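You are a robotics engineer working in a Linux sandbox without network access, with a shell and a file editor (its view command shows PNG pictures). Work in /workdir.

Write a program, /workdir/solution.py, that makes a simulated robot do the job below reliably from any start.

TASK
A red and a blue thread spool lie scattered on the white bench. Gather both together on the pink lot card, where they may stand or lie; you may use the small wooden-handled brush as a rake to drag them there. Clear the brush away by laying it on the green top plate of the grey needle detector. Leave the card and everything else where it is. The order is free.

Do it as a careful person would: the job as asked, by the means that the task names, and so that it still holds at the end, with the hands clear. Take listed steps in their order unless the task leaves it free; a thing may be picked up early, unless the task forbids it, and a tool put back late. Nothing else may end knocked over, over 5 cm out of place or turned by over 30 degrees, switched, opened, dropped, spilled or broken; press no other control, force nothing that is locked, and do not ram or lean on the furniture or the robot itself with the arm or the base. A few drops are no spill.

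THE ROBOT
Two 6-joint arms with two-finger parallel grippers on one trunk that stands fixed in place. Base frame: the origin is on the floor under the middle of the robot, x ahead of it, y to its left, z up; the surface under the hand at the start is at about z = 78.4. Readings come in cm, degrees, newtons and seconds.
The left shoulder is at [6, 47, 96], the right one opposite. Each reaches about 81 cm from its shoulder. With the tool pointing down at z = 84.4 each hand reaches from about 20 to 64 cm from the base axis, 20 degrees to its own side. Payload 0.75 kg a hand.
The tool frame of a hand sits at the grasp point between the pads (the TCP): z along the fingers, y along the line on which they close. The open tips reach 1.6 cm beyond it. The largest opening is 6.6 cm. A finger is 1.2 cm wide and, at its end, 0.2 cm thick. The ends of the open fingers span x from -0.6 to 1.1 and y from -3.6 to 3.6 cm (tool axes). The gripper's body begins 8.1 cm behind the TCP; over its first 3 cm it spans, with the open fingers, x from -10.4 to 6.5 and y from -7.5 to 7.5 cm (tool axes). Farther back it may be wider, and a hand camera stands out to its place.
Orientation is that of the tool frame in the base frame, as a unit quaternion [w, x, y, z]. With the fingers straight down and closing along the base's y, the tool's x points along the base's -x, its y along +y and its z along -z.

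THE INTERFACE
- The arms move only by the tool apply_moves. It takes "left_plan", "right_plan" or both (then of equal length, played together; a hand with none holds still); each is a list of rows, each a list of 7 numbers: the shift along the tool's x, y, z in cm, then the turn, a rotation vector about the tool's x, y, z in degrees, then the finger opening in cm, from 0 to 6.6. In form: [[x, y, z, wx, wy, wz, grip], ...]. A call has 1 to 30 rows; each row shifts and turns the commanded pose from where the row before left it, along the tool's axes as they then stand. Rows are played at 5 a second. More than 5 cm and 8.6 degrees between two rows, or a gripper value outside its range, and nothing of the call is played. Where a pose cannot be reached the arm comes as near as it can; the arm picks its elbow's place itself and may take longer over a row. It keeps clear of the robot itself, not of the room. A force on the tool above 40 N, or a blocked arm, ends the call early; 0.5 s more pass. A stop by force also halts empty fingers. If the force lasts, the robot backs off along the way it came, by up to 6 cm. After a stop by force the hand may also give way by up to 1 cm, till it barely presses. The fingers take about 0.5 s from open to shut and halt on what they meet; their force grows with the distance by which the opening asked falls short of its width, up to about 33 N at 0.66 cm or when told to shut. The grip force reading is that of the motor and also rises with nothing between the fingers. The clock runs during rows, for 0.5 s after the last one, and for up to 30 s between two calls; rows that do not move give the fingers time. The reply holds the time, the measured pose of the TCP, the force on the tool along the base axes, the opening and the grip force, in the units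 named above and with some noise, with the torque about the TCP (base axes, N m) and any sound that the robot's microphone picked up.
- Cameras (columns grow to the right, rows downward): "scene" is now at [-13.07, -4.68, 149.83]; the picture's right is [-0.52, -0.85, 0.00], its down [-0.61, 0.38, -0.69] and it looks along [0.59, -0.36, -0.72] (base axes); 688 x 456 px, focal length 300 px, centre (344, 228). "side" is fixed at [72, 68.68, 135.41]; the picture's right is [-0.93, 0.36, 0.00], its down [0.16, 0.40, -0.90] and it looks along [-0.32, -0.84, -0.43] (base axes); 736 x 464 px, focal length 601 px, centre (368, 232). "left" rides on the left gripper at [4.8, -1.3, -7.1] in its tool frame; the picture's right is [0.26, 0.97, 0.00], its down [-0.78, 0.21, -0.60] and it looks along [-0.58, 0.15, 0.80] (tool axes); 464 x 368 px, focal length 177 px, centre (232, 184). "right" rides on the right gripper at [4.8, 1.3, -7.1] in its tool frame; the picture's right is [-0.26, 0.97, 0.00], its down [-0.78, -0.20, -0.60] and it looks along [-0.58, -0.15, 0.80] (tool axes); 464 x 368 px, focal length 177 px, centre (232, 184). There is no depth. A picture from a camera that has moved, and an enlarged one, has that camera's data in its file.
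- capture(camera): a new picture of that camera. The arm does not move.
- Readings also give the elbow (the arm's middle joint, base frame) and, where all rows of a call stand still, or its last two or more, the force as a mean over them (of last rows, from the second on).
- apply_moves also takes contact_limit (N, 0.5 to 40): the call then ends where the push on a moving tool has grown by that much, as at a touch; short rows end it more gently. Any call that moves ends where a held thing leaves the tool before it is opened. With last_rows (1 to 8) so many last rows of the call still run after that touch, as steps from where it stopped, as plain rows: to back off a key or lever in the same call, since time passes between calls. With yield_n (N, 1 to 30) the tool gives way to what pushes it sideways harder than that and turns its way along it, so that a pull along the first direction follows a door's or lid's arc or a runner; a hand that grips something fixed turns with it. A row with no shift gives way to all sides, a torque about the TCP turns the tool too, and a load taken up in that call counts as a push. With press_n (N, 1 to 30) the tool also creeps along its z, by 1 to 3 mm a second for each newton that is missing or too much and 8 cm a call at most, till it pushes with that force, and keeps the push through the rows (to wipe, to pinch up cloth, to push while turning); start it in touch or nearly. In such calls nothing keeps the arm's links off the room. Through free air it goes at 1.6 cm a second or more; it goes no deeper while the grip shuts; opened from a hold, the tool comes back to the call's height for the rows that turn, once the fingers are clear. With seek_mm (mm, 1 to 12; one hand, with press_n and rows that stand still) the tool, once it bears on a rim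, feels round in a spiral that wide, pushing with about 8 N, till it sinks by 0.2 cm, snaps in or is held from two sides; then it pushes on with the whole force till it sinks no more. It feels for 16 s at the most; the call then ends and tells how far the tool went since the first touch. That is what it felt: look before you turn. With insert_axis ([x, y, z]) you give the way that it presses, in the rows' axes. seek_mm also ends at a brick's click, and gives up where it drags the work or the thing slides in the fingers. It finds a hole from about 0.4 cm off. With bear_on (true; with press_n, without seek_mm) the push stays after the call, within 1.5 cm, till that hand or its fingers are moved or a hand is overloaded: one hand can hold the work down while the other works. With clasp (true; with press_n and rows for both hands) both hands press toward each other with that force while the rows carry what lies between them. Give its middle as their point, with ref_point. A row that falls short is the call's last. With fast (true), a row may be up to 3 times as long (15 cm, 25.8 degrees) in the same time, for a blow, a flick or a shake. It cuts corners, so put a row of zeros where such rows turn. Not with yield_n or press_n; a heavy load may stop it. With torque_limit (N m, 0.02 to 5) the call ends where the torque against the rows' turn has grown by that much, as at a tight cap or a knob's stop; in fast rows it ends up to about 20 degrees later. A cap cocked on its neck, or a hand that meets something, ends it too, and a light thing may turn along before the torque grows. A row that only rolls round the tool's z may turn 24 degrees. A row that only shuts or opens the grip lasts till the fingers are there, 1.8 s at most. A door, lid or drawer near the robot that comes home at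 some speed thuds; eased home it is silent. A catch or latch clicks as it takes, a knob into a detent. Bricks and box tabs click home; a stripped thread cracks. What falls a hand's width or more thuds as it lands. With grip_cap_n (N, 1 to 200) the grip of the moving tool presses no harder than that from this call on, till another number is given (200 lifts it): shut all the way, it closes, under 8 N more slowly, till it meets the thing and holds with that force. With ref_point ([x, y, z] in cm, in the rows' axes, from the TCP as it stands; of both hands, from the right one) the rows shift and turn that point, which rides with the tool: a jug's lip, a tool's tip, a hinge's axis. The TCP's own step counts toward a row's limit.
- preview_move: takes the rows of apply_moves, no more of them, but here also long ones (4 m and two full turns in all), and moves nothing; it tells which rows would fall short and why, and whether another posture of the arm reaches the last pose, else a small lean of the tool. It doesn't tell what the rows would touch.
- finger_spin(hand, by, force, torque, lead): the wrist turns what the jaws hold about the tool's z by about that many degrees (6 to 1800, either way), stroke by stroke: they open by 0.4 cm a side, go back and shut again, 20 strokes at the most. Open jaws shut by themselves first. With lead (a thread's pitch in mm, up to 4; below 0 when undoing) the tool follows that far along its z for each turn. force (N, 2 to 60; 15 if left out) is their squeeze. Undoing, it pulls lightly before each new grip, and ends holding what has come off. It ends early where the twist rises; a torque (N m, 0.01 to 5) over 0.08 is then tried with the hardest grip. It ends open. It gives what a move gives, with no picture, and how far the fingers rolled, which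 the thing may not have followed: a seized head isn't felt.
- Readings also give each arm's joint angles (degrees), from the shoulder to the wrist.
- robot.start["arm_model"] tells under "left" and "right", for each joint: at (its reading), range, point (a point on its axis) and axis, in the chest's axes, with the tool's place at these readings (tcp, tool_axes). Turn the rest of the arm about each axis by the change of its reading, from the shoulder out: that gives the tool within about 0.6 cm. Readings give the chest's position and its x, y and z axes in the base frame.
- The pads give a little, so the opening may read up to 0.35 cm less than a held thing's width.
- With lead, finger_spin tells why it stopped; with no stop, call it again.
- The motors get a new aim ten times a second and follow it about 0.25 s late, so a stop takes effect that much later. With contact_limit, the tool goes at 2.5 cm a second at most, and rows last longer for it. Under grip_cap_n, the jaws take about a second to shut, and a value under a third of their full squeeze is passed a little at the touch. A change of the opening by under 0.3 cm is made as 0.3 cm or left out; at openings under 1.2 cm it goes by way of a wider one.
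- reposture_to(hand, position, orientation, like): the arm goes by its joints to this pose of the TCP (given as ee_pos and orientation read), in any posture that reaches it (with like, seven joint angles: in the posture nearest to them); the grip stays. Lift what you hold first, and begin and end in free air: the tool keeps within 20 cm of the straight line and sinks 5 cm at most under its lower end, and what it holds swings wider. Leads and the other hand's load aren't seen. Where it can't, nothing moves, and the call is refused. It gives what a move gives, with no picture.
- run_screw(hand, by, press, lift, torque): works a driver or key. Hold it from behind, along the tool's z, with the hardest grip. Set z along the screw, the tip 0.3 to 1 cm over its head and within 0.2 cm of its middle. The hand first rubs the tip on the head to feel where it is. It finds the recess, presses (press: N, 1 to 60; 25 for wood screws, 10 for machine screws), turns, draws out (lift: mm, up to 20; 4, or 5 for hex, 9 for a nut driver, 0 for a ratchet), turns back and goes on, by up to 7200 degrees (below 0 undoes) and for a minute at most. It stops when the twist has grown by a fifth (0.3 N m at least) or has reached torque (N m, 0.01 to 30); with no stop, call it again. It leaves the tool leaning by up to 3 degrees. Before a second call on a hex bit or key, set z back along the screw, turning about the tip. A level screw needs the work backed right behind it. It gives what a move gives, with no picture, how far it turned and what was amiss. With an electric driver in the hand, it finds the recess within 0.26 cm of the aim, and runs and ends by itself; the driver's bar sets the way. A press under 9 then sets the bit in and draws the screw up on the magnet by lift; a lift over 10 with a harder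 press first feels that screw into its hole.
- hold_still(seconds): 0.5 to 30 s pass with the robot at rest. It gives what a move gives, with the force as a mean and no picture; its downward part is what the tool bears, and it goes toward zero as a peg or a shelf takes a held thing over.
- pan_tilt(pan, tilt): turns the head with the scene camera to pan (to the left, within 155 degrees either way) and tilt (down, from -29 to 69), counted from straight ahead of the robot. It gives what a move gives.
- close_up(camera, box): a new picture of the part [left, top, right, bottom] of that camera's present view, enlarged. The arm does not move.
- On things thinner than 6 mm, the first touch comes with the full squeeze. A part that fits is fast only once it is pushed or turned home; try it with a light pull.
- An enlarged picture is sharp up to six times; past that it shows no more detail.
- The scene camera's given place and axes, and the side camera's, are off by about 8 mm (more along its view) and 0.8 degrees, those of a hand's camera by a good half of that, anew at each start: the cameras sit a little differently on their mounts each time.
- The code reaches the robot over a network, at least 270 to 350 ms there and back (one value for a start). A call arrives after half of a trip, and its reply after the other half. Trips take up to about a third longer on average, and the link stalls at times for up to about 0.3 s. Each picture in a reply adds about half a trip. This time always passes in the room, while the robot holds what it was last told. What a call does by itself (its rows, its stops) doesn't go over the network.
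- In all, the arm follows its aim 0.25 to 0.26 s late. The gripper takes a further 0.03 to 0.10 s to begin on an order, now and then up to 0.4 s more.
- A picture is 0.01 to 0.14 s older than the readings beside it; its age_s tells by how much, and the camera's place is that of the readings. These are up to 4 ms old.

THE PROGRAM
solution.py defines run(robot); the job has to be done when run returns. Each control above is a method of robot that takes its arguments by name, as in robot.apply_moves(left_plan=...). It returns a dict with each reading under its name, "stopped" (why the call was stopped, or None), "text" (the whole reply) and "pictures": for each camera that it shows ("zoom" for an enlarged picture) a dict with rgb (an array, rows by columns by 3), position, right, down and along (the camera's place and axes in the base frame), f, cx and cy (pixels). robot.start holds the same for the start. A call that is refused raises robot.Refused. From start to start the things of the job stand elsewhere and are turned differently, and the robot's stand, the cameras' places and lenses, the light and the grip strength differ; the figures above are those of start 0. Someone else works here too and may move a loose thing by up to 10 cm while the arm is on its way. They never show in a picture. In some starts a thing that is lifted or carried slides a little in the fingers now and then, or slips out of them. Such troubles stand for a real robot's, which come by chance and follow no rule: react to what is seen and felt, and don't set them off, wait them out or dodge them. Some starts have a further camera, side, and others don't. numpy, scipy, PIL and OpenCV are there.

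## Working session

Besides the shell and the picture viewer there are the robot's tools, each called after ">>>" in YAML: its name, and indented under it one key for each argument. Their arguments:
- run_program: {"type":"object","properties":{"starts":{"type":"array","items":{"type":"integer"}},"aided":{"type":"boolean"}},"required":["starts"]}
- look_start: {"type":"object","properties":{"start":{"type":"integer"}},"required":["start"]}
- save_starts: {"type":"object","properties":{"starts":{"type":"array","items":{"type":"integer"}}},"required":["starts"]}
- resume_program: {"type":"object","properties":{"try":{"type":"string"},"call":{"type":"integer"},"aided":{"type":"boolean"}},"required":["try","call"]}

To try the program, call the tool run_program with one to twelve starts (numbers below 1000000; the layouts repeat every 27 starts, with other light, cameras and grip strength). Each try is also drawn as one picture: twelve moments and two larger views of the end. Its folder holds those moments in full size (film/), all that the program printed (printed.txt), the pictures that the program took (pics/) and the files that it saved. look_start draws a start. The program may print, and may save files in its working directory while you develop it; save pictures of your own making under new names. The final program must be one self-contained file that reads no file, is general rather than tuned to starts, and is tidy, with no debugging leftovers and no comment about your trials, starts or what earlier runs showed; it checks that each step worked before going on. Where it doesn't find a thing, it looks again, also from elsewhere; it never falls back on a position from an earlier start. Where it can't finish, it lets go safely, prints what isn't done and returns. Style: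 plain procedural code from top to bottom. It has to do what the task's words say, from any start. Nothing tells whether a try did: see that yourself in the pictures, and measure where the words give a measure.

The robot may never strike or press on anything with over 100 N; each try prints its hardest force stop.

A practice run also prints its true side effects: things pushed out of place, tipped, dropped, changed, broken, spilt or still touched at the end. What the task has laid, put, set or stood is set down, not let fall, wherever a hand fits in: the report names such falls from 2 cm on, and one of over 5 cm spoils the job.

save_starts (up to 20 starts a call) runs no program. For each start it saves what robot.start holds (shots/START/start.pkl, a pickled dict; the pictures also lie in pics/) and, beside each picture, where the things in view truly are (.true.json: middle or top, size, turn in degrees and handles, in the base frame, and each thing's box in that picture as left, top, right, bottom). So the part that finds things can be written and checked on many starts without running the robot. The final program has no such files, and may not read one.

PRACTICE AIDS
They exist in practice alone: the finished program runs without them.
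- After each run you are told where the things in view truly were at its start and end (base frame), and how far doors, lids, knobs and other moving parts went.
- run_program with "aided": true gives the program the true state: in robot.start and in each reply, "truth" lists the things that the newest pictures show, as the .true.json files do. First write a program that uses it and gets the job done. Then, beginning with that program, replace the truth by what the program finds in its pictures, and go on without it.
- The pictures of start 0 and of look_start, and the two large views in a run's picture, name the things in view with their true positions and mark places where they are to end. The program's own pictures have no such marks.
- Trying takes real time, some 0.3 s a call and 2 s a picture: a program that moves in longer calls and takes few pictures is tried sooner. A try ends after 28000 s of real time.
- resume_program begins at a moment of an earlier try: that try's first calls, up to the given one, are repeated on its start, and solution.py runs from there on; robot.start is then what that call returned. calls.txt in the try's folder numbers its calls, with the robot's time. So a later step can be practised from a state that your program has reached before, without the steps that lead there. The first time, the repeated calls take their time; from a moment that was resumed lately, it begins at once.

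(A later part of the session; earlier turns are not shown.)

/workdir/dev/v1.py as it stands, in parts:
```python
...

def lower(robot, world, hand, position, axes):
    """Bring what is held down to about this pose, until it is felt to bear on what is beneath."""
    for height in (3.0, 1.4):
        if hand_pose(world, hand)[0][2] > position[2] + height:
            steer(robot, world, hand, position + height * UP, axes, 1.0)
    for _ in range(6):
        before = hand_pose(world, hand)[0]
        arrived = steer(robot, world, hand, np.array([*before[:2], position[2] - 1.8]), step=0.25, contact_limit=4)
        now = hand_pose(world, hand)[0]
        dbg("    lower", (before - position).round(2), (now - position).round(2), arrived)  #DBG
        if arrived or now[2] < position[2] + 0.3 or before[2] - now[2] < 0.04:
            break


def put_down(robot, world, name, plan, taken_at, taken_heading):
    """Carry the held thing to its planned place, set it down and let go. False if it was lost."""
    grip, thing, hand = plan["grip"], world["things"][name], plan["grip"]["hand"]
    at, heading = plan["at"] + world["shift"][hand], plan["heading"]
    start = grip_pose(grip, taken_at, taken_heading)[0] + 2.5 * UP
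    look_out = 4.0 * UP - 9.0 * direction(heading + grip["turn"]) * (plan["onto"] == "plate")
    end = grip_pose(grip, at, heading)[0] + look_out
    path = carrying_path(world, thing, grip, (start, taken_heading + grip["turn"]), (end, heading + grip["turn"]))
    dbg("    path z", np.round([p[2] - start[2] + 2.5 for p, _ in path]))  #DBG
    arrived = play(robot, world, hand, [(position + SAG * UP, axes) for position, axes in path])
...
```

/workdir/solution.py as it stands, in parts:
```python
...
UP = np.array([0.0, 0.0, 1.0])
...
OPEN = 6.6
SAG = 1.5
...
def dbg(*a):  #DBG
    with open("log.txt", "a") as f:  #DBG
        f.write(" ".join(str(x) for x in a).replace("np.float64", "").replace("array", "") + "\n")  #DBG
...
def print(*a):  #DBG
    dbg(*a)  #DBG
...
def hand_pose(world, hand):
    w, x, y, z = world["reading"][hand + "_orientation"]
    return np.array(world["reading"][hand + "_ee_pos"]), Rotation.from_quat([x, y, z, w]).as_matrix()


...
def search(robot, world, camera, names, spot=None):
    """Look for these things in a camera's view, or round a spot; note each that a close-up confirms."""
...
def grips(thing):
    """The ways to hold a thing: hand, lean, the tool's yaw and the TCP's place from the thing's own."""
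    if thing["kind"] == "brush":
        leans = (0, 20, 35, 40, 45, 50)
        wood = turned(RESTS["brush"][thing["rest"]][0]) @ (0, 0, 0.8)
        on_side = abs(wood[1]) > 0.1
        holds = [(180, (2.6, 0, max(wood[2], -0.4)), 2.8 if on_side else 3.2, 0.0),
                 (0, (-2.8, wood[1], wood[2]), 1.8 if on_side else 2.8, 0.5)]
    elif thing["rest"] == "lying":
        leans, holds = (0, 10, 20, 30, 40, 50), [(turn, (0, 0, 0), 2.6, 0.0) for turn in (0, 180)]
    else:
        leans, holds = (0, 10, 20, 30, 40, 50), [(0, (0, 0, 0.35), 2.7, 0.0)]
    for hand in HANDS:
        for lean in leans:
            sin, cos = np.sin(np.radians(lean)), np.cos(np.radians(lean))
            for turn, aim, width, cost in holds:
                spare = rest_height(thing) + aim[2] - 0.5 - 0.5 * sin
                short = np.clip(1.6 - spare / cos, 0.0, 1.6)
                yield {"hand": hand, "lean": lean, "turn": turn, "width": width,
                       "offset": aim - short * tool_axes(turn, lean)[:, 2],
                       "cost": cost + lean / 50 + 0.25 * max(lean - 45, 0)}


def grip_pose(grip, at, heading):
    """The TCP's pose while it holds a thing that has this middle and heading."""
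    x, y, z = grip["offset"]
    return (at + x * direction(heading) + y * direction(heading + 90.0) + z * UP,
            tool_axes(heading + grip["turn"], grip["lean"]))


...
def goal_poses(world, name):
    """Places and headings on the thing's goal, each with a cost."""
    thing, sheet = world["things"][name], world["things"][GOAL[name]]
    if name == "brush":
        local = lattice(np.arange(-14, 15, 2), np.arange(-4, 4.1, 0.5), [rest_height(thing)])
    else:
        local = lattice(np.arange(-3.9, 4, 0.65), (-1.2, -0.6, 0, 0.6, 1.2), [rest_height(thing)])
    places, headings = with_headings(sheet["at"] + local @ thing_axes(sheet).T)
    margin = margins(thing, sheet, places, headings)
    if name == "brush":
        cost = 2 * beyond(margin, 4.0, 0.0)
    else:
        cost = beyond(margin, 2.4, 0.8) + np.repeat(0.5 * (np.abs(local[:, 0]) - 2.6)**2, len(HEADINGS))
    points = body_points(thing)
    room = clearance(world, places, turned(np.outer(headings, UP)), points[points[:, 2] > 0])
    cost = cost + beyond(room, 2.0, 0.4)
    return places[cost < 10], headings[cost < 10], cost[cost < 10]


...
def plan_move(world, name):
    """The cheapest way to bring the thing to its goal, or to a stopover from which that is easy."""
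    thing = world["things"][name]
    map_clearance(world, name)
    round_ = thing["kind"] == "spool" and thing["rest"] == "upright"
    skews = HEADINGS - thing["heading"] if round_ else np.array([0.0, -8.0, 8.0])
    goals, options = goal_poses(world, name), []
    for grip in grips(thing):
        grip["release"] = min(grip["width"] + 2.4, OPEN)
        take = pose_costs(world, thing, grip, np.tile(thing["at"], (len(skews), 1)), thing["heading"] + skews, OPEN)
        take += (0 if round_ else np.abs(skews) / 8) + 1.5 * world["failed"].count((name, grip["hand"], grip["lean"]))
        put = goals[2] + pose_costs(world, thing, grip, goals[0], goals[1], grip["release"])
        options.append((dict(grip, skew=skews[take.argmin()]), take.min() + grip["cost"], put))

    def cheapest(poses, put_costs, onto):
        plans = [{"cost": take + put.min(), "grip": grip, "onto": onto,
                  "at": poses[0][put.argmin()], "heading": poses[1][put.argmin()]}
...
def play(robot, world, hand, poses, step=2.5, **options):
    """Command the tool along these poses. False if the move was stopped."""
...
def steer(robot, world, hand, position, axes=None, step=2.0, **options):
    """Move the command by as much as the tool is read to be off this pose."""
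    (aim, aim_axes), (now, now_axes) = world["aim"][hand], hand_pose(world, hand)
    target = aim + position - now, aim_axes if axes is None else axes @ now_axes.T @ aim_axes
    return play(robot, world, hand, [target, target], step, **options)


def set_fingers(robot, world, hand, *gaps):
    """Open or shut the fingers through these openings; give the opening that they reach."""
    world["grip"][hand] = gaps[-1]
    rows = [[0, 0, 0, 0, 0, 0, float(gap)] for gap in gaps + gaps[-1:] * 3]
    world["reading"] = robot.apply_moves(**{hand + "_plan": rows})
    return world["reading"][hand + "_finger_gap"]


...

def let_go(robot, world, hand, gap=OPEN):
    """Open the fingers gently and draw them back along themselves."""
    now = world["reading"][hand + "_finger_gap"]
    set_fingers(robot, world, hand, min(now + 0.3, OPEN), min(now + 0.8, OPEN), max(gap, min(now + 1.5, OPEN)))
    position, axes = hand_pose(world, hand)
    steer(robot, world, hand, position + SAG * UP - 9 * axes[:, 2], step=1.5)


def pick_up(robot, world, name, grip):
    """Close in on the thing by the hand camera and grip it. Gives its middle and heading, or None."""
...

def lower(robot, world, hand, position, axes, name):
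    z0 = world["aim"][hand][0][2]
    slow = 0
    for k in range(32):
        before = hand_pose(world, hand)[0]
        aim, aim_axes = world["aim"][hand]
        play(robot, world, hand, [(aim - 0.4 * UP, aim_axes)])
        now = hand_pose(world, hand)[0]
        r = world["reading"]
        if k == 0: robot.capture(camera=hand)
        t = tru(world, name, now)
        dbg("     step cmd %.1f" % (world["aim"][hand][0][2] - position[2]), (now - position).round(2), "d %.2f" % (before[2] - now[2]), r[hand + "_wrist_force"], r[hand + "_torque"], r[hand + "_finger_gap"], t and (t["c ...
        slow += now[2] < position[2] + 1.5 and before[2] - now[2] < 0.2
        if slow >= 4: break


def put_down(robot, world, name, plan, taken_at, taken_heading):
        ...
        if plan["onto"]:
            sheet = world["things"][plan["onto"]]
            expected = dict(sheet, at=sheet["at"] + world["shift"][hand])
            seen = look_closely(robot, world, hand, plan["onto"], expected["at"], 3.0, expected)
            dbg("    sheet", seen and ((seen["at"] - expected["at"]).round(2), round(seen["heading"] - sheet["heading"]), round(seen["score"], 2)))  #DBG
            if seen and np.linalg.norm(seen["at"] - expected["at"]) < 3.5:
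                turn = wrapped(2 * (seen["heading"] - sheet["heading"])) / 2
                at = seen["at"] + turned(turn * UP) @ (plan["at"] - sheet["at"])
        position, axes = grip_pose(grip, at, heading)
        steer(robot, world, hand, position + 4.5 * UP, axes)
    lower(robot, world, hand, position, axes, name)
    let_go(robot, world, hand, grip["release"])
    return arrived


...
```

```bash
cd /workdir; grep -v "  seen\|look\|  off\|{'hand" runs/008_start0/log.txt | sed 's/     step cmd//; s/\[[-0-9., ]*\] \([0-9.]* (\)/\1/' | cut -c1-130
```

```text
    mount [ 0.07  0.41 -0.07]
    mount [-0.64 -0.15  0.87]
Moving the brush onto the bench with the right hand.
    gap 2.62 shift [-1.21  0.45  0.65] [ 15.   1.   0. 146.   0.  33.  -2.]
    path z [2. 2. 2. 2. 2. 2. 4.]
    carried [-0.36 -0.18  1.13] 2.62 [ 18.   6.   0. 125.   0.  50.  99.]
 4.5 [ 0.05 -0.05  4.37] d 0.22 [-4.7, -2.2, 4.6] 2.62 ([36.8, -39.5, 84.3], 4)
 4.1 [0.18 0.05 4.07] d 0.30 [-1.6, -1.0, 5.5] 2.62 ([37.0, -39.4, 84.0], 4)
 3.7 [0.29 0.11 3.68] d 0.39 [2.4, -0.5, 6.0] 2.62 ([37.1, -39.3, 83.6], 4)
 3.3 [0.36 0.13 3.28] d 0.40 [2.1, 2.2, 6.8] 2.62 ([37.1, -39.3, 83.2], 4)
 2.9 [0.34 0.12 2.91] d 0.37 [3.2, -0.9, 6.2] 2.62 ([37.1, -39.3, 82.8], 4)
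 2.5 [0.36 0.13 2.56] d 0.35 [2.7, 0.5, 6.9] 2.62 ([37.1, -39.3, 82.5], 4)
 2.1 [0.38 0.17 2.11] d 0.45 [1.5, -0.5, 5.6] 2.62 ([37.2, -39.3, 82.1], 4)
 1.7 [0.35 0.14 1.71] d 0.40 [2.5, 1.0, 6.4] 2.62 ([37.1, -39.3, 81.7], 4)
 1.3 [0.35 0.14 1.33] d 0.38 [2.5, 1.6, 6.7] 2.62 ([37.1, -39.3, 81.3], 4)
 0.9 [0.35 0.13 0.95] d 0.38 [2.1, 1.2, 7.1] 2.62 ([37.1, -39.3, 80.9], 4)
 0.5 [0.39 0.13 0.54] d 0.41 [2.2, 1.0, 7.4] 2.62 ([37.1, -39.3, 80.5], 4)
 0.1 [0.37 0.13 0.13] d 0.41 [3.1, 0.9, 6.6] 2.62 ([37.1, -39.3, 80.1], 4)
 -0.3 [ 0.37  0.14 -0.2 ] d 0.33 [2.2, 0.7, 9.7] 2.62 ([37.1, -39.2, 79.8], 4)
 -0.7 [ 0.42  0.18 -0.49] d 0.29 [2.8, 1.3, 9.5] 2.62 ([37.2, -39.2, 79.7], 10)
 -1.1 [ 0.48  0.19 -0.58] d 0.09 [1.6, -0.3, 20.1] 2.62 ([37.2, -39.2, 79.7], 11)
 -1.5 [ 0.5   0.2  -0.62] d 0.04 [-6.4, -2.2, 30.0] 2.62 ([37.2, -39.2, 79.7], 11)
 -1.9 [ 0.62  0.25 -0.74] d 0.12 [-9.5, -4.1, 37.1] 2.58 ([37.4, -39.1, 79.7], 11)
    stop: stopped in row 1 (right hand): the force on the tool passed its limit at 40 N (the reading [5.6, 1.8, 3.5]
 -0.7 [ 0.69  0.29 -0.71] d -0.03 [5.6, 1.8, 3.5] 2.58 ([37.5, -39.1, 79.7], 11)
Moving the brush onto the plate with the right hand.
The brush is not where it was seen.
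Moving the brush onto the plate with the right hand.
    gap 3.08 shift [-1.02  0.05  0.63] [ -16.   33.    0.  104.   43.   64. -134.]
    path z [ 2.  2.  3.  6.  6.  6.  8.  8.  8. 10. 10. 10. 12.]
    carried [-0.4  -0.18  0.56] 3.08 [ 10.  29.   0.  82. -11.  32.  17.]
    sheet (([-0.18, -0.26,  1.47]), -3, (1.0))
 5.0 [0.2  0.44 4.17] d 0.23 [8.0, 1.4, 5.0] 3.08 ([76.5, -38.6, 93.0], 4)
 4.6 [0.18 0.4  3.77] d 0.40 [7.3, 2.4, 5.3] 3.08 ([76.5, -38.6, 92.6], 4)
 4.2 [0.17 0.44 3.34] d 0.43 [7.1, 1.4, 5.0] 3.08 ([76.5, -38.5, 92.2], 4)
 3.8 [0.21 0.41 3.03] d 0.31 [5.2, 1.2, 5.8] 3.08 ([76.5, -38.6, 91.9], 4)
 3.4 [0.2  0.41 2.61] d 0.42 [-5.1, -0.3, 3.4] 3.08 ([76.5, -38.6, 91.5], 4)
 3.0 [0.26 0.43 2.36] d 0.25 [5.6, 1.5, 4.8] 3.08 ([76.6, -38.6, 91.2], 4)
 2.6 [0.22 0.42 2.06] d 0.30 [4.5, 1.0, 4.9] 3.08 ([76.6, -38.6, 90.9], 4)
 2.2 [0.27 0.4  1.56] d 0.50 [2.4, 1.0, 5.8] 3.08 ([76.6, -38.6, 90.5], 4)
 1.8 [0.28 0.4  1.21] d 0.35 [4.5, 1.4, 5.8] 3.08 ([76.6, -38.6, 90.1], 4)
 1.4 [0.23 0.39 0.86] d 0.35 [4.0, 0.5, 6.2] 3.08 ([76.5, -38.6, 89.7], 4)
 1.0 [0.24 0.38 0.43] d 0.43 [5.0, 2.2, 5.7] 3.08 ([76.6, -38.6, 89.3], 4)
 0.6 [0.29 0.36 0.1 ] d 0.33 [4.4, 1.1, 5.7] 3.08 ([76.6, -38.6, 89.0], 4)
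 0.2 [ 0.18  0.33 -0.35] d 0.45 [4.4, 2.2, 5.9] 3.08 ([76.5, -38.6, 88.5], 4)
 -0.2 [ 0.25  0.33 -0.73] d 0.38 [4.5, 1.0, 4.3] 3.08 ([76.6, -38.6, 88.2], 4)
 -0.6 [ 0.31  0.36 -0.86] d 0.13 [6.6, 1.7, 6.8] 3.08 ([76.6, -38.6, 88.1], 4)
 -1.0 [ 0.42  0.35 -0.87] d 0.01 [11.4, 2.0, 10.7] 3.08 ([76.7, -38.6, 88.1], 3)
 -1.4 [ 0.5   0.37 -0.9 ] d 0.03 [10.2, 2.4, 11.3] 3.08 ([76.8, -38.6, 88.1], 3)
 -1.8 [ 0.57  0.38 -0.91] d 0.01 [6.9, 1.3, 11.2] 3.08 ([76.9, -38.6, 88.1], 3)
Moving the red spool onto the card with the right hand.
    gap 1.98 shift [-1.81  1.25  0.3 ] [66. 53.  0. 54. -0. 73.  6.]
    path z [2. 2. 2. 2. 2. 2. 2. 2. 4.]
    carried [-0.62 -0.5  -1.62] 1.98 [52. 48.  0. 59. -0. 76.  2.]
    sheet (([0.02, 0.  , 0.19]), -2, (1.0))
 7.2 [-0.   -0.04  4.31] d 0.02 [4.1, 6.3, -4.7] 1.98 ([39.8, -4.8, 85.2], 1)
 6.8 [0.12 0.08 4.31] d 0.00 [11.2, 15.7, -1.9] 1.98 ([39.9, -4.7, 85.2], 1)
 6.4 [0.17 0.18 4.23] d 0.08 [13.3, 19.2, -1.0] 1.98 ([39.9, -4.6, 85.1], 1)
 6.0 [0.27 0.27 4.2 ] d 0.03 [11.5, 15.3, 1.5] 1.98 ([40.0, -4.5, 85.1], 2)
 5.6 [0.23 0.23 3.86] d 0.34 [7.1, 10.9, 0.5] 1.98 ([40.0, -4.5, 84.8], 2)
 5.2 [0.3  0.33 3.83] d 0.03 [8.6, 12.3, 1.8] 1.98 ([40.0, -4.4, 84.7], 2)
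 4.8 [0.35 0.38 3.68] d 0.15 [7.2, 10.4, 2.3] 1.98 ([40.1, -4.4, 84.6], 2)
 4.4 [0.3  0.29 3.25] d 0.43 [4.4, 6.9, 2.0] 1.98 ([40.0, -4.4, 84.2], 2)
 4.0 [0.37 0.36 3.25] d 0.00 [4.9, 6.6, 3.4] 1.98 ([40.1, -4.4, 84.1], 2)
 3.6 [0.39 0.42 3.14] d 0.11 [0.1, -0.4, 4.5] 1.98 ([40.1, -4.3, 84.0], 3)
 3.2 [0.46 0.49 2.96] d 0.18 [2.3, 4.0, 5.1] 1.98 ([40.2, -4.3, 83.9], 3)
 2.8 [0.45 0.48 2.49] d 0.47 [1.5, 3.9, 5.7] 1.98 ([40.2, -4.2, 83.4], 3)
 2.4 [0.48 0.51 2.08] d 0.41 [1.6, 2.8, 5.9] 1.98 ([40.2, -4.2, 83.0], 3)
 2.0 [0.49 0.53 1.71] d 0.37 [2.0, 3.9, 5.8] 1.98 ([40.2, -4.2, 82.6], 3)
 1.6 [0.42 0.42 1.34] d 0.37 [2.3, 3.2, 5.8] 1.98 ([40.1, -4.3, 82.2], 3)
 1.2 [0.37 0.39 0.79] d 0.55 [-2.3, -1.5, 5.7] 1.98 ([40.1, -4.3, 81.7], 3)
 0.8 [0.47 0.47 0.4 ] d 0.39 [0.2, 1.1, 4.4] 1.98 ([40.2, -4.3, 81.3], 3)
 0.4 [0.43 0.43 0.06] d 0.34 [2.5, 3.0, 4.8] 1.98 ([40.1, -4.3, 81.0], 3)
 0.0 [ 0.42  0.43 -0.23] d 0.29 [1.5, 3.3, 5.2] 1.98 ([40.1, -4.3, 80.7], 3)
 -0.4 [ 0.46  0.48 -0.24] d 0.01 [1.3, 1.2, 12.3] 1.98 ([40.2, -4.2, 80.7], 3)
 -0.8 [ 0.54  0.55 -0.25] d 0.01 [0.4, 0.5, 13.4] 1.98 ([40.2, -4.2, 80.7], 3)
 -1.2 [ 0.63  0.64 -0.25] d 0.00 [-0.9, -0.6, 15.5] 1.98 ([40.3, -4.1, 80.6], 2)
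 -1.6 [ 0.71  0.76 -0.25] d 0.00 [3.4, 4.9, 20.7] 1.98 ([40.3, -4.0, 80.6], 1)
Moving the blue spool onto the card with the right hand.
    gap 2.05 shift [-1.42  1.05  0.86] [56. 54.  0. 56.  3. 40. -6.]
    path z [2. 2. 3. 5. 8. 8. 8. 8. 8. 4.]
    carried [-0.54  0.14 -0.07] 2.05 [ 40.  28.   0.  96.  31.  38. -62.]
    sheet (([ 0.23, -0.29,  0.31]), -3, (1.0))
 5.7 [ 0.03 -0.16  3.73] d -0.02 [12.9, 9.9, -3.7] 2.05 ([41.4, -10.0, 84.7], 1)
 5.3 [ 0.   -0.19  3.58] d 0.15 [10.4, 9.2, -2.1] 2.05 ([41.4, -10.0, 84.5], 1)
 4.9 [ 0.13 -0.11  3.62] d -0.04 [6.7, 6.2, 0.3] 2.05 ([41.5, -9.9, 84.6], 1)
 4.5 [ 0.14 -0.1   3.58] d 0.04 [6.1, 4.8, 2.8] 2.05 ([41.6, -9.9, 84.5], 1)
 4.1 [ 0.16 -0.08  3.49] d 0.09 [4.2, 3.7, 5.0] 2.05 ([41.6, -9.9, 84.4], 2)
 3.7 [ 0.22 -0.02  3.43] d 0.06 [0.3, 2.2, 6.3] 2.05 ([41.7, -9.8, 84.4], 2)
 3.3 [ 0.19 -0.05  3.06] d 0.37 [2.3, 3.1, 6.2] 2.05 ([41.6, -9.8, 84.0], 2)
 2.9 [ 0.24 -0.08  2.61] d 0.45 [1.3, 1.2, 6.5] 2.05 ([41.6, -9.8, 83.6], 2)
 2.5 [ 0.28 -0.07  2.26] d 0.35 [2.3, 2.5, 6.0] 2.05 ([41.7, -9.8, 83.2], 2)
 2.1 [ 0.28 -0.07  1.78] d 0.48 [2.7, 2.4, 5.9] 2.05 ([41.6, -9.8, 82.8], 2)
 1.7 [ 0.25 -0.06  1.48] d 0.30 [2.5, 2.7, 6.3] 2.05 ([41.6, -9.8, 82.5], 2)
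 1.3 [ 0.28 -0.09  1.09] d 0.39 [3.2, 2.9, 6.7] 2.05 ([41.6, -9.8, 82.1], 2)
 0.9 [ 0.3  -0.05  0.68] d 0.41 [3.2, 1.6, 6.3] 2.05 ([41.7, -9.8, 81.7], 2)
 0.5 [ 0.27 -0.13  0.28] d 0.40 [2.0, 2.7, 5.1] 2.05 ([41.6, -9.8, 81.3], 2)
 0.1 [ 0.26 -0.13 -0.14] d 0.42 [-1.0, -0.1, 6.3] 2.05 ([41.6, -9.8, 80.9], 2)
 -0.3 [ 0.3  -0.11 -0.37] d 0.23 [1.3, 1.3, 7.1] 2.05 ([41.7, -9.8, 80.6], 2)
 -0.7 [ 0.38 -0.06 -0.37] d 0.00 [-2.7, -0.3, 9.0] 2.05 ([41.7, -9.7, 80.6], 2)
 -1.1 [ 0.41  0.05 -0.4 ] d 0.03 [-2.7, -1.0, 13.6] 2.05 ([41.7, -9.7, 80.6], 1)
 -1.5 [ 0.47  0.14 -0.43] d 0.03 [-6.2, -5.2, 18.2] 2.05 ([41.8, -9.6, 80.6], 0)
 -1.9 [ 0.53  0.21 -0.43] d 0.00 [-7.4, -7.5, 19.9] 2.05 ([41.8, -9.5, 80.6], 0)
Done: both spools are on the card and the brush lies on the plate.
```

```bash
cd /workdir && grep -B8 -A6 "not where" runs/008_start0/log.txt | cut -c1-170; grep -v "  seen\|look\|  off" runs/008_start3/log.txt | sed 's/     step cmd//; s/\[[-0-9., ]*\] \([0-9.]* (\)/\1/' | cut -c1-130 | grep -v "^ [3-9]\.\|^ 2\.[3-9]"
```

```text
  seen card upright [42.2 -7.8 77.9] 107 score 1.00 z 78.0
  seen brush upright [ 39.2 -39.5  79.3] -78 score 1.00 z 78.9
  seen red spool upright [31.1  2.8 80. ] 4 score 0.95 z 79.1
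  seen blue spool upright [43.9  7.  80. ] 7 score 0.93 z 79.1
Moving the brush onto the plate with the right hand.
    {'hand': 'right', 'lean': 45, 'turn': 180, 'width': 3.2, 'offset': [2.6, 0.0, 0.8], 'cost': 0.9, 'release': 5.6, 'skew': 0.0} [ 78.6 -36.9  87.4] -150.0 cost 4.6 t 59
    look ('upright', ([ 38.36, -39.3 ,  79.81]), -81, (0.99)) tcp [ 40.31 -48.66  87.97]
    look ('upright', ([ 45.85, -43.02,  79.88]), -89, (0.99)) tcp [ 39.52 -46.8   85.5 ]
The brush is not where it was seen.
  seen plate upright [ 78.4 -24.9  86. ] 91 score 1.00 z 85.9
  seen card upright [42.2 -7.8 77.9] 107 score 1.00 z 78.0
  seen brush upright [ 46.8 -43.   79.3] -85 score 1.00 z 79.0
  seen red spool upright [31.1  2.8 80. ] 8 score 0.95 z 79.1
  seen blue spool upright [43.9  7.  80. ] 10 score 0.92 z 79.1
Moving the brush onto the plate with the right hand.
    mount [ 0.15 -0.19 -0.45]
    mount [-0.   -0.19 -0.34]
Moving the brush onto the plate with the left hand.
    {'hand': 'left', 'lean': 45, 'turn': 0, 'width': 2.8, 'offset': [-2.8, 0.0, 0.8], 'cost': 1.4, 'release': 5.2, 'skew': 0.0} [7
    gap 2.74 shift [ 2.22 -0.22  0.4 ] [  45.   31.    0.  112. -120.   14.  133.]
    path z [ 2.  2.  2.  2.  2.  2.  5.  7. 10. 10. 10. 10. 10. 10. 10. 10. 10. 10. 12.]
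    carried [-0.48 -0.08  0.4 ] 2.74 [  -2.   35.    0.   74. -142.  -38.  124.]
    sheet (([-0.58, -0.96,  1.09]), -1, (1.0))
 2.0 [0.42 0.27 1.28] d 0.46 [8.9, -0.1, 5.9] 2.74 ([77.5, 34.8, 89.8], 2)
 1.6 [0.42 0.27 0.94] d 0.34 [8.5, -0.3, 5.4] 2.74 ([77.5, 34.8, 89.5], 2)
 1.2 [0.4  0.26 0.52] d 0.42 [7.9, 0.7, 5.8] 2.74 ([77.5, 34.8, 89.0], 2)
 0.8 [0.37 0.23 0.06] d 0.46 [2.3, 0.0, 5.0] 2.74 ([77.4, 34.8, 88.6], 2)
 0.4 [ 0.32  0.21 -0.42] d 0.48 [10.6, -0.4, 4.9] 2.74 ([77.4, 34.8, 88.1], 2)
 -0.0 [ 0.37  0.23 -0.73] d 0.31 [-10.6, 0.1, 4.6] 2.74 ([77.4, 34.7, 87.8], 2)
 -0.4 [ 0.48  0.22 -0.76] d 0.03 [7.8, 0.2, 6.6] 2.74 ([77.5, 34.7, 87.8], 3)
 -0.8 [ 0.51  0.2  -0.85] d 0.09 [8.8, 0.9, 8.6] 2.74 ([77.6, 34.7, 87.8], 5)
 -1.2 [ 0.53  0.2  -0.98] d 0.13 [10.3, -0.4, 8.8] 2.74 ([77.6, 34.7, 87.7], 8)
 -1.6 [ 0.65  0.19 -1.  ] d 0.02 [6.1, 0.2, 10.5] 2.74 ([77.7, 34.6, 87.8], 8)
Moving the red spool onto the card with the left hand.
    {'hand': 'left', 'lean': 0, 'turn': 0, 'width': 2.7, 'offset': [0.0, 0.0, 0.4], 'cost': 0.0, 'release': 5.1, 'skew': -32.5} [4
The red spool is not where it was seen.
Moving the red spool onto the card with the left hand.
    {'hand': 'left', 'lean': 10, 'turn': 0, 'width': 2.7, 'offset': [0.0, 0.0, 0.4], 'cost': 0.2, 'release': 5.1, 'skew': -42.6} [
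    gap 1.98 shift [ 0.86 -1.14 -0.09] [ -9.   8.   0. 138.   5.  24. -13.]
    path z [2. 2. 2. 2. 2. 2. 2. 2. 2. 4.]
    carried [-0.62  0.24  0.97] 1.98 [ 12.  15.   0. 113.  -0.  43.   3.]
    sheet (([-0.62, -0.  ,  0.36]), -3, (1.0))
 2.2 [ 0.57 -0.19  2.21] d 0.42 [5.0, -0.1, 5.3] 1.98 ([46.0, 37.5, 83.0], 2)
 1.8 [ 0.52 -0.19  1.78] d 0.43 [4.1, 0.0, 6.3] 1.98 ([45.9, 37.5, 82.5], 2)
 1.4 [ 0.55 -0.2   1.38] d 0.40 [3.9, -0.8, 5.6] 1.98 ([45.9, 37.5, 82.1], 2)
 1.0 [ 0.52 -0.2   0.99] d 0.39 [4.3, -0.3, 5.7] 1.98 ([45.9, 37.5, 81.7], 2)
 0.6 [ 0.55 -0.19  0.54] d 0.45 [4.5, -0.6, 5.9] 1.98 ([45.9, 37.5, 81.3], 2)
 0.2 [ 0.6  -0.21  0.15] d 0.39 [4.7, -0.7, 5.7] 1.98 ([46.0, 37.5, 80.9], 2)
 -0.2 [ 0.5  -0.2  -0.23] d 0.38 [3.2, 0.7, 6.2] 1.98 ([45.9, 37.5, 80.5], 2)
 -0.6 [ 0.62 -0.22 -0.31] d 0.08 [0.1, 0.4, 13.6] 1.98 ([46.0, 37.5, 80.4], 2)
 -1.0 [ 0.74 -0.25 -0.31] d 0.00 [0.7, 1.1, 17.4] 1.98 ([46.1, 37.4, 80.4], 2)
 -1.4 [ 0.91 -0.29 -0.3 ] d -0.01 [-2.2, 1.4, 23.4] 1.98 ([46.2, 37.4, 80.4], 2)
 -1.8 [ 1.06 -0.31 -0.33] d 0.03 [-4.3, 1.2, 28.2] 1.98 ([46.4, 37.3, 80.5], 2)
Moving the blue spool onto the card with the left hand.
    {'hand': 'left', 'lean': 0, 'turn': 0, 'width': 2.7, 'offset': [0.0, 0.0, 0.4], 'cost': 0.0, 'release': 5.1, 'skew': -32.2} [4
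    gap 1.94 shift [ 0.93 -1.31 -0.05] [-22.   6.   0. 140.   0.  34.  -2.]
    path z [2. 2. 2. 2. 2. 2. 2. 2. 2. 3. 6. 8. 8. 8. 4.]
    carried [-0.58  0.42  0.98] 1.9 [ 20.  24.   0.  98.   0.  60. -50.]
    sheet (([-0.7 , -0.17,  0.38]), -3, (1.0))
 2.2 [ 0.54 -0.36  2.08] d 0.41 [4.2, -1.8, 5.7] 1.9 ([46.4, 31.5, 82.9], 3)
 1.8 [ 0.55 -0.35  1.74] d 0.34 [4.9, -1.0, 6.1] 1.9 ([46.4, 31.5, 82.5], 3)
 1.4 [ 0.58 -0.35  1.31] d 0.43 [3.2, -0.4, 6.1] 1.9 ([46.4, 31.5, 82.1], 3)
 1.0 [ 0.5  -0.36  0.89] d 0.42 [5.7, -1.6, 5.8] 1.9 ([46.3, 31.5, 81.7], 3)
 0.6 [ 0.57 -0.36  0.45] d 0.44 [4.8, 0.0, 5.8] 1.9 ([46.4, 31.4, 81.2], 3)
 0.2 [ 0.59 -0.36  0.09] d 0.36 [4.7, -1.5, 5.7] 1.9 ([46.4, 31.4, 80.9], 3)
 -0.2 [ 0.54 -0.33 -0.31] d 0.40 [3.9, -1.2, 5.9] 1.9 ([46.3, 31.5, 80.5], 3)
 -0.6 [ 0.56 -0.32 -0.33] d 0.02 [5.2, -1.2, 14.8] 1.9 ([46.3, 31.5, 80.5], 3)
 -1.0 [ 0.71 -0.4  -0.31] d -0.02 [1.2, -0.7, 19.3] 1.9 ([46.5, 31.4, 80.5], 3)
 -1.4 [ 0.85 -0.45 -0.33] d 0.02 [-0.8, 0.9, 22.8] 1.9 ([46.6, 31.3, 80.5], 3)
 -1.8 [ 0.87 -0.45 -0.35] d 0.02 [0.6, 0.1, 31.6] 1.9 ([46.6, 31.3, 80.5], 4)
Done: both spools are on the card and the brush lies on the plate.
```

```bash
cd /workdir && cat > dev/ed.py <<'E'
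s=open('solution.py').read()
def rep(a,b,n=1):
    global s
    assert s.count(a)==n,(s.count(a),a)
    s=s.replace(a,b)
def fn(name,text):
    global s
    a=s.index('\ndef '+name+'(')+1; b=s.find('\n\n\n',a)
    s=s[:a]+text.strip('\n')+(s[b:] if b>0 else '\n')
def save():
    compile(s,'solution.py','exec'); open('solution.py','w').write(s)
E
python3 - <<'E'
import sys; sys.path.insert(0,'dev')
from ed import *
fn('lower','''
def lower(robot, world, hand, position, axes):
    """Bring what is held down toward this pose, until the hand stops sinking because the thing bears.

    Joint friction also holds the hand still, but only while the command is yet above it."""
    for _ in range(40):
        (aim, aim_axes), (before, before_axes) = world["aim"][hand], hand_pose(world, hand)
        height = before[2] - position[2]
        if height > 2.4:
            drop = np.clip(aim[2] - position[2] - 2.2, 0.4, 1.0 + max(aim[2] - before[2], 0.0))
            target = aim + (position - before) * (1, 1, 0) - drop * UP, axes @ before_axes.T @ aim_axes
        else:
            target = aim - 0.4 * UP, aim_axes
        if not play(robot, world, hand, [target], 0.7):
            return
        now = hand_pose(world, hand)[0]
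        pressing = now[2] - target[0][2]
        dbg("     low %.1f" % (target[0][2] - position[2]), (now - position).round(2), world["reading"][hand + "_wrist_force"][2], world["reading"][hand + "_finger_gap"])  #DBG
        stalled = before[2] - now[2] < 0.13 and pressing > (-0.6 if height < 0.6 else 0.4)
        if stalled or pressing > 1.3 or height < -3.0:
            break
    play(robot, world, hand, [(target[0] + (0.4 + max(pressing, 0.0)) * UP, target[1])])
''')
rep('lower(robot, world, hand, position, axes, name)','lower(robot, world, hand, position, axes)')
fn('let_go','''
def let_go(robot, world, hand, gap=OPEN):
    """Open the fingers gently, lift them a little and draw them back along themselves."""
    now = world["reading"][hand + "_finger_gap"]
    set_fingers(robot, world, hand, min(now + 0.3, OPEN), min(now + 0.8, OPEN), max(gap, min(now + 1.5, OPEN)))
    aim, axes = world["aim"][hand]
    lifted = aim + 1.5 * SAG * UP
    play(robot, world, hand, [(lifted, axes), (lifted - 9 * axes[:, 2], axes)], 1.5)
''')
rep('[(0, (0, 0, 0.35), 2.7, 0.0)]','[(0, (0, 0, 0.6), 2.5, 0.0)]')
rep('[(turn, (0, 0, 0), 2.6, 0.0)','[(turn, (0, 0, 0), 2.5, 0.0)')
rep('grip["width"] + 2.4, OPEN','grip["width"] + 2.6, OPEN')
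rep('np.arange(-3.9, 4, 0.65)','np.arange(-4.2, 4.3, 0.6)')
rep('np.abs(local[:, 0]) - 2.6','np.abs(local[:, 0]) - 2.4')
rep('''        position, axes = grip_pose(grip, at, heading)
        steer(robot, world, hand, position + 4.5 * UP, axes)
''','''        position, axes = grip_pose(grip, at, heading)
        steer(robot, world, hand, position + 4.0 * UP, axes)
''')
save()
E
cat > dev/rs.py <<'E'
import sys,glob,re
for d in sorted(glob.glob('runs/%s_*'%sys.argv[1]),key=lambda x:int(x.split('start')[1])):
    out=[]
    L=open(d+'/log.txt').read().split('\n')
    for i,l in enumerate(L):
        if l.startswith('Moving'):
            m=re.match(r"Moving the (.*) onto the (\w+) with the (\w)",l); n=L[i+1]
            out.append('\n  %s>%s %s l%s t%s c%s'%(m[1].split()[0],m[2],m[3],re.search(r"'lean': (\d+)",n)[1],re.search(r"'turn': (-?\d+)",n)[1],re.search(r"cost ([\d.]+)",n)[1]))
        elif l.startswith('    gap'): out.append('g'+l.split()[1])
        elif l.startswith('    carried'): out.append('car'+re.sub(r'\s+',' ',l[11:]).replace('. ',' ').replace('.]',']'))
        elif l.startswith('    sheet'): out.append(re.sub(r'[\s()]+','',l))
        elif l.startswith('     low') and not L[i+1].startswith('     low'): out.append(re.sub(r'\s+',' ',l))
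        elif l.startswith('    stop') or 'None' in l and not l.startswith('    {') or (l and l[0]!=' '): out.append('!'+l.strip()[:70] if not l.startswith('Done') else 'DONE')
        elif l.startswith('  seen') and ('upright' not in l or float(re.search(r'score ([\d.]+)',l)[1])<0.8): out.append('?'+l.strip())
    print(d[5:],' '.join(out))
E
```

```text
(no output)
```

>>> run_program:
  starts: [1,2,4,5,6,7]

```text
start 1: the program ran to its end; ended at 229 s after 161 calls; force stops 0; side effects: none; picture: runs/009_start1/film.png
truly, at the start (base frame, cm): thread spool middle [38.0, 17.5, 79.2], turned 59.0 degrees; lot card top [42.9, 4.3, 77.1], turned -55.0 degrees; thread spool middle [34.2, -4.4, 79.2], turned 88.0 degrees; suede brush middle [27.8, -25.1, 78.5], turned 94.0 degrees; detector plate top [76.2, -18.0, 85.2], turned -94.0 degrees; lot card middle [42.9, 4.3, 77.1], turned -52.0 degrees; eraser middle [53.3, -35.1, 77.6], turned -24.0 degrees; detector power key middle [62.5, -33.1, 82.0], slid to -0.0 (shut 0.0, open 0.2); detector test card middle [56.5, -7.7, 77.3], turned -88.0 degrees; count key middle [56.1, 3.1, 82.2], slid to -0.0 (shut 0.0, open 0.5); zero key middle [56.0, 1.1, 82.2], slid to -0.0 (shut 0.0, open 0.5); tally counter middle [56.1, 2.3, 79.5], turned -94.0 degrees; single boot upper from beside the counter middle [63.2, 17.5, 83.7]
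truly, at the end (base frame, cm): thread spool middle [40.9, 5.8, 79.3], turned 51.0 degrees; lot card top [43.1, 4.1, 77.1], turned -55.0 degrees; thread spool middle [44.0, 1.9, 79.3], turned 96.0 degrees; suede brush middle [69.4, -39.7, 84.4], turned -87.0 degrees; detector plate top [76.2, -18.0, 85.2], turned -94.0 degrees
truly, parts that move: detector power key slides from 0 (shut) to 2 (open) mm: -0 at the start, -0 to -0 on the way, -0 at the end; count key slides from 0 (shut) to 5 (open) mm: -0 at the start, -0 to -0 on the way, -0 at the end; zero key slides from 0 (shut) to 5 (open) mm: -0 at the start, -0 to -0 on the way, -0 at the end

start 2: the program ran to its end; ended at 180 s after 136 calls; force stops 0; side effects: none; picture: runs/009_start2/film.png
truly, at the start (base frame, cm): thread spool middle [61.5, 26.0, 80.6], turned -83.0 degrees; lot card top [50.7, 4.6, 78.5], turned -52.0 degrees; thread spool middle [57.0, 14.6, 80.6], turned -34.0 degrees; suede brush middle [35.6, -9.3, 79.9], turned -142.0 degrees; detector plate top [77.1, -21.5, 86.6], turned -129.0 degrees; eraser middle [48.5, -22.4, 79.1], turned -59.0 degrees; lot card middle [50.7, 4.6, 78.5], turned -49.0 degrees; detector power key middle [57.1, -26.1, 83.4], slid to -0.0 (shut 0.0, open 0.2); detector test card middle [66.8, -1.8, 78.7], turned -123.0 degrees
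truly, at the end (base frame, cm): thread spool middle [51.8, 3.3, 80.7], turned -113.0 degrees; lot card top [50.7, 4.6, 78.5], turned -52.0 degrees; thread spool middle [49.1, 6.6, 80.7], turned -44.0 degrees; suede brush middle [74.5, -26.3, 88.1], turned -160.0 degrees; detector plate top [77.1, -21.5, 86.6], turned -129.0 degrees
truly, parts that move: detector power key slides from 0 (shut) to 2 (open) mm: -0 at the start, -0 to -0 on the way, -0 at the end; zero key slides from 0 (shut) to 5 (open) mm: -0 at the start, -0 to -0 on the way, -0 at the end; count key slides from 0 (shut) to 5 (open) mm: -0 at the start, -0 to -0 on the way, -0 at the end

start 4: the program ran to its end; ended at 191 s after 154 calls; force stops 0; side effects: none; picture: runs/009_start4/film.png
truly, at the start (base frame, cm): thread spool middle [38.8, 72.3, 81.0], turned -51.0 degrees; lot card top [33.2, 50.7, 78.9], turned -138.0 degrees; thread spool middle [45.2, 54.7, 81.0], turned -121.0 degrees; suede brush middle [52.3, 22.5, 80.2], turned 52.0 degrees; detector plate top [79.4, 32.4, 87.0], turned -85.0 degrees; tied bundle of ten uppers middle [48.6, -84.5, 101.1], turned 5.0 degrees; lot card middle [33.2, 50.7, 78.9], turned -135.0 degrees; count key middle [56.4, 50.1, 84.0], slid to -0.0 (shut 0.0, open 0.5); tally counter middle [56.4, 49.3, 81.2], turned -85.0 degrees; detector test card middle [58.4, 39.5, 79.1], turned -79.0 degrees
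truly, at the end (base frame, cm): thread spool middle [30.8, 49.3, 81.0], turned -28.0 degrees; lot card top [33.2, 50.7, 78.9], turned -138.0 degrees; thread spool middle [33.8, 52.5, 81.0], turned -120.0 degrees; suede brush middle [80.1, 40.4, 88.4], turned -17.0 degrees; detector plate top [79.4, 32.4, 87.0], turned -85.0 degrees; lot card middle [33.2, 50.7, 78.9], turned -135.0 degrees; count key middle [56.4, 50.1, 84.0], slid to -0.0 (shut 0.0, open 0.5)
truly, parts that move: count key slides from 0 (shut) to 5 (open) mm: -0 at the start, -0 to -0 on the way, -0 at the end; zero key slides from 0 (shut) to 5 (open) mm: -0 at the start, -0 to -0 on the way, -0 at the end; detector power key slides from 0 (shut) to 2 (open) mm: -0 at the start, -0 to -0 on the way, -0 at the end

start 5: the program ran to its end; ended at 191 s after 133 calls; force stops 0; side effects: none; picture: runs/009_start5/film.png
truly, at the start (base frame, cm): thread spool middle [51.2, 7.3, 80.5], turned 46.0 degrees; lot card top [32.6, -12.9, 78.4], turned 174.0 degrees; thread spool middle [43.4, 2.7, 80.5], turned 66.0 degrees; suede brush middle [29.2, -26.7, 79.7], turned -114.0 degrees; detector plate top [76.4, -22.2, 86.5], turned -96.0 degrees; count key middle [57.5, -0.1, 83.4], slid to -0.0 (shut 0.0, open 0.5); zero key middle [57.3, -2.1, 83.4], slid to -0.0 (shut 0.0, open 0.5); lot card middle [32.6, -12.9, 78.3], turned 177.0 degrees; tally counter middle [57.4, -0.9, 80.7], turned -96.0 degrees; detector test card middle [57.3, -10.9, 78.6], turned -90.0 degrees; single boot upper from beside the counter middle [65.3, 13.9, 85.0]
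truly, at the end (base frame, cm): thread spool middle [28.9, -12.5, 80.5], turned 34.0 degrees; lot card top [32.6, -12.9, 78.4], turned 174.0 degrees; thread spool middle [35.2, -13.3, 80.5], turned 66.0 degrees; suede brush middle [75.7, -29.0, 87.9], turned -151.0 degrees; detector plate top [76.4, -22.2, 86.5], turned -96.0 degrees; eraser middle [52.7, -38.1, 78.9], turned -26.0 degrees
truly, parts that move: count key slides from 0 (shut) to 5 (open) mm: -0 at the start, -0 to -0 on the way, -0 at the end; zero key slides from 0 (shut) to 5 (open) mm: -0 at the start, -0 to -0 on the way, -0 at the end; detector power key slides from 0 (shut) to 2 (open) mm: -0 at the start, -0 to -0 on the way, -0 at the end

start 6: the program ran to its end; ended at 179 s after 132 calls; force stops 0; side effects: none; picture: runs/009_start6/film.png
truly, at the start (base frame, cm): thread spool middle [48.3, -2.6, 80.5], turned -174.0 degrees; lot card top [35.3, -34.2, 78.4], turned -118.0 degrees; thread spool middle [26.9, -4.6, 80.5], turned -98.0 degrees; suede brush middle [36.9, -49.2, 79.7], turned -17.0 degrees; detector plate top [77.8, -38.7, 86.5], turned -93.0 degrees; top boot upper from the right pile of two middle [55.0, 68.3, 85.9]; bottom boot upper from the right pile of two middle [55.1, 68.3, 85.0]; leather offcut middle [40.2, 75.6, 78.4], turned -103.0 degrees; leather offcut middle [45.5, 77.2, 78.4], turned -103.0 degrees; lot card middle [35.3, -34.2, 78.4], turned -115.0 degrees; single boot upper from beside the glue smear middle [71.3, 38.9, 85.0]; top boot upper from the left pile of two middle [53.1, 88.0, 85.9]; bottom boot upper from the left pile of two middle [53.3, 88.0, 85.0]; eraser middle [54.9, -55.9, 78.9], turned -23.0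 degrees; detector power key middle [64.1, -53.9, 83.3], slid to -0.0 (shut 0.0, open 0.2); detector test card middle [58.1, -28.5, 78.6], turned -87.0 degrees
truly, at the end (base frame, cm): thread spool middle [36.3, -32.8, 80.6], turned -175.0 degrees; lot card top [35.3, -34.2, 78.4], turned -118.0 degrees; thread spool middle [34.3, -36.6, 80.6], turned -138.0 degrees; suede brush middle [77.5, -50.4, 87.9], turned -5.0 degrees; detector plate top [77.8, -38.7, 86.5], turned -93.0 degrees; lot card middle [35.3, -34.2, 78.4], turned -115.0 degrees
truly, parts that move: detector power key slides from 0 (shut) to 2 (open) mm: -0 at the start, -0 to -0 on the way, -0 at the end; count key slides from 0 (shut) to 5 (open) mm: -0 at the start, -0 to -0 on the way, -0 at the end

start 7: the program ran to its end; ended at 178 s after 132 calls; force stops 0; side effects: none; picture: runs/009_start7/film.png
truly, at the start (base frame, cm): thread spool middle [35.0, 2.5, 79.9], turned -158.0 degrees; lot card top [41.1, -18.4, 77.8], turned -88.0 degrees; thread spool middle [33.1, 19.0, 79.9], turned -48.0 degrees; suede brush middle [38.9, -34.4, 79.2], turned 166.0 degrees; detector plate top [75.0, -16.1, 85.9], turned -89.0 degrees; lot card middle [41.1, -18.4, 77.8], turned -85.0 degrees; count key middle [53.4, 3.4, 82.9], slid to -0.0 (shut 0.0, open 0.5); zero key middle [53.4, 1.4, 82.9], slid to -0.0 (shut 0.0, open 0.5); eraser middle [53.6, -34.9, 78.3], turned -19.0 degrees; detector power key middle [62.5, -32.3, 82.7], slid to -0.0 (shut 0.0, open 0.2); tally counter middle [53.4, 2.6, 80.2], turned -89.0 degrees; detector test card middle [54.6, -7.4, 78.0], turned -83.0 degrees; single boot upper from beside the counter middle [59.3,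 18.3, 84.4]; needle detector middle [74.2, -16.1, 81.9], turned -89.0 degrees; single boot upper from before the crate middle [58.4, 38.0, 84.4]
truly, at the end (base frame, cm): thread spool middle [41.0, -20.4, 80.0], turned -148.0 degrees; lot card top [41.0, -18.3, 77.8], turned -88.0 degrees; thread spool middle [40.5, -15.1, 80.0], turned -118.0 degrees; suede brush middle [73.7, -24.5, 87.4], turned -141.0 degrees; detector plate top [75.0, -16.1, 85.9], turned -89.0 degrees; single boot upper from before the crate middle [58.4, 38.0, 84.4]
truly, parts that move: count key slides from 0 (shut) to 5 (open) mm: -0 at the start, -0 to -0 on the way, -0 at the end; zero key slides from 0 (shut) to 5 (open) mm: -0 at the start, -0 to -0 on the way, -0 at the end; detector power key slides from 0 (shut) to 2 (open) mm: -0 at the start, -0 to -0 on the way, -0 at the end
```

```bash
cd /workdir; python3 dev/rs.py 009; ls runs/009_start1
```

```text
009_start1 
  brush>plate r l40 t0 c4.8 !The brush is not where it was seen. 
  brush>plate r l45 t180 c3.9 !look None tcp [ 34.1  -17.02  87.23] !The brush is not where it was seen. 
  brush>plate r l50 t180 c4.7 g3.1 car [-7.16 1.53 -1.72] 3.1 [ 17 23 0 107 -52 4 54] sheet[0.51,0.03,0.34],4,0.97  low 1.0 [ -1.34 -12.45 0.48] 22.6 3.08 ?seen brush on its left [ 79.8 -41.3  79.5] 177 score 0.69 z 79.5 
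  red>card l l10 t0 c0.2 g1.91 car [-0.72 0.67 -2.14] 1.93 [50 50 0 57 0 66 -1] sheet[-0.4,-0.33,0.33],2,1.0  low -0.2 [ 0.05 -0.17 -0.29] 11.1 1.91 ?seen brush on its left [ 80.  -41.3  79.5] 177 score 0.69 z 79.5 
  blue>card l l0 t0 c0.0 !look None tcp [37.8  17.28 90.13] !The blue spool is not where it was seen. ?seen brush on its left [ 79.8 -41.3  79.5] 177 score 0.71 z 79.4 
  blue>card l l10 t0 c0.2 g1.91 car [-0.25 0.56 0.69] 1.91 [48 37 0 77 0 57 -2] sheet[-0.75,-0.49,0.63],3,1.0  low -0.6 [ 0.04 -0.1 -0.46] 9.6 1.91 ?seen brush on its left [ 79.8 -41.3  79.5] 177 score 0.69 z 79.5 !Not done: the brush is not seen on the plate.
009_start2 
  brush>plate r l40 t180 c3.2 !The brush is not where it was seen. 
  brush>plate r l45 t180 c3.9 g3.1 car [-0.48 0.05 0.53] 3.1 [ 16 26 0 88 9 22 -11] sheetNone  low -0.5 [ 0.37 -0.03 -0.46] 8.4 3.1 
  red>card l l20 t0 c0.4 g2.1 car [-0.47 0.5 -1.84] 2.1 [43 44 0 67 -1 52 4] sheet[-0.13,0.28,0.29],-1,1.0  low -0.2 [ 0.11 -0.02 -0.18] 7.9 2.1 
  blue>card l l20 t0 c0.7 g2.02 car [-0.45 0.78 0.37] 2.0 [42 51 0 50 3 61 -8] sheet[-0.,0.2,-0.06],-1,0.62  low 0.2 [ 0.12 -0.17 0.17] 7.9 2.0 DONE
009_start4 
  brush>plate l l45 t0 c5.4 !look None tcp [47.93 18.03 85.65] !The brush is not where it was seen. 
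  brush>plate l l50 t0 c6.2 g2.81 car [-0.5 0.06 0.35] 2.81 [ -2 31 0 80 38 28 -49] sheet[-3.52,-3.29,-0.49],-5,1.0  low -1.5 [ 0.19 -0.12 -1.78] 7.3 2.81 
  red>card l l0 t0 c0.1 !look None tcp [47.06 55.89 92.87] !The red spool is not where it was seen. 
  red>card l l10 t0 c0.2 g2.11 car [-0.03 0.11 0.53] 2.1 [-10 -2 0 136 0 38 -1] sheet[-0.49,0.31,0.43],-2,1.0  low -0.6 [ 0.24 0.03 -0.15] 17.4 2.1 
  blue>card l l0 t0 c0.5 g2.0 car [-0.11 0.08 1.76] 2.0 [ -3 -6 0 136 0 50 57] sheet[-0.42,0.96,0.54],-3,1.0  low -1.4 [ 0.39 0.07 -0.71] 28.5 1.97 ?seen red spool upright [34.5 53.3 80.4] 45 score 0.70 z 80.8 DONE
009_start5 
  brush>plate r l40 t180 c6.2 !look None tcp [ 27.33 -33.79  85.49] !The brush is not where it was seen. 
  brush>plate r l45 t180 c5.1 g3.1 car [-0.42 0.12 0.55] 3.1 [ 2 29 0 84 39 32 -55] sheet[-0.54,3.35,0.39],2,0.77  low 0.4 [0.37 0.11 0.32] 8.1 3.1 
  red>card r l20 t0 c0.4 g2.05 car [-0.33 -0.16 -0.28] 2.05 [ 50 19 0 110 0 33 -0] sheet[0.18,-0.15,0.4],-356,1.0  low -0.6 [ 0.17 0.1 -0.07] 13.3 2.02 
  blue>card l l30 t0 c1.7 g2.12 car [-0.02 0.59 0.45] 2.09 [ 73 49 0 56 -20 52 42] sheet[-0.63,-0.22,-0.22],-355,1.0  low -0.2 [ 0. 0.05 -0.41] 7.0 2.09 DONE
009_start6 
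  brush>plate r l40 t0 c9.6 !The brush is not where it was seen. 
  brush>plate r l35 t0 c7.1 g2.72 car [-0.52 0.24 0.54] 2.72 [-3 28 0 81 3 37 -5] sheet[-0.79,-0.12,-0.49],5,0.99  low 0.7 [ 0.3 -0.09 0.18] 10.1 2.72 
  red>card r l0 t0 c0.0 g2.07 car [-0.28 -0.09 0.46] 2.07 [ 20 6 0 126 0 50 0] sheet[-0.63,-0.15,0.54],4,1.0  low -0.6 [ 0.14 0.06 -0.19] 19.3 2.07 
  blue>card r l20 t0 c0.7 g2.03 car [-0.21 0.08 0.27] 2.03 [ 19 5 0 131 25 33 -61] sheet[-0.43,-0.28,0.59],4,1.0  low -0.6 [ 0.1 0.04 -0.33] 15.2 2.01 DONE
009_start7 
  brush>plate r l40 t180 c4.0 g3.07 car [-0.39 0.04 0.43] 3.07 [ 8 32 0 78 32 40 -52] sheetNone  low 0.7 [0.41 0.14 1.23] 11.0 3.07 
  red>card r l40 t0 c1.4 !look None tcp [31.96 16.16 86.18] !The red spool is not where it was seen. 
  red>card l l40 t0 c2.4 g2.11 car [-0.04 0.46 0.16] 2.11 [61 58 0 43 -1 39 2] sheet[-0.42,-0.25,0.24],-5,0.99  low 0.1 [ 0.11 -0.32 -0.13] 7.9 2.11 
  blue>card r l10 t0 c0.3 g1.98 car [-0.16 0.02 0.81] 1.98 [ 36 21 0 101 7 50 -38] sheet[0.41,-0.11,0.21],1,1.0  low -0.8 [ 0.1 0.03 -0.58] 11.2 1.95 DONE
calls.txt
film
film.png
log.txt
looks.pkl
pics
printed.txt
solution.py
```

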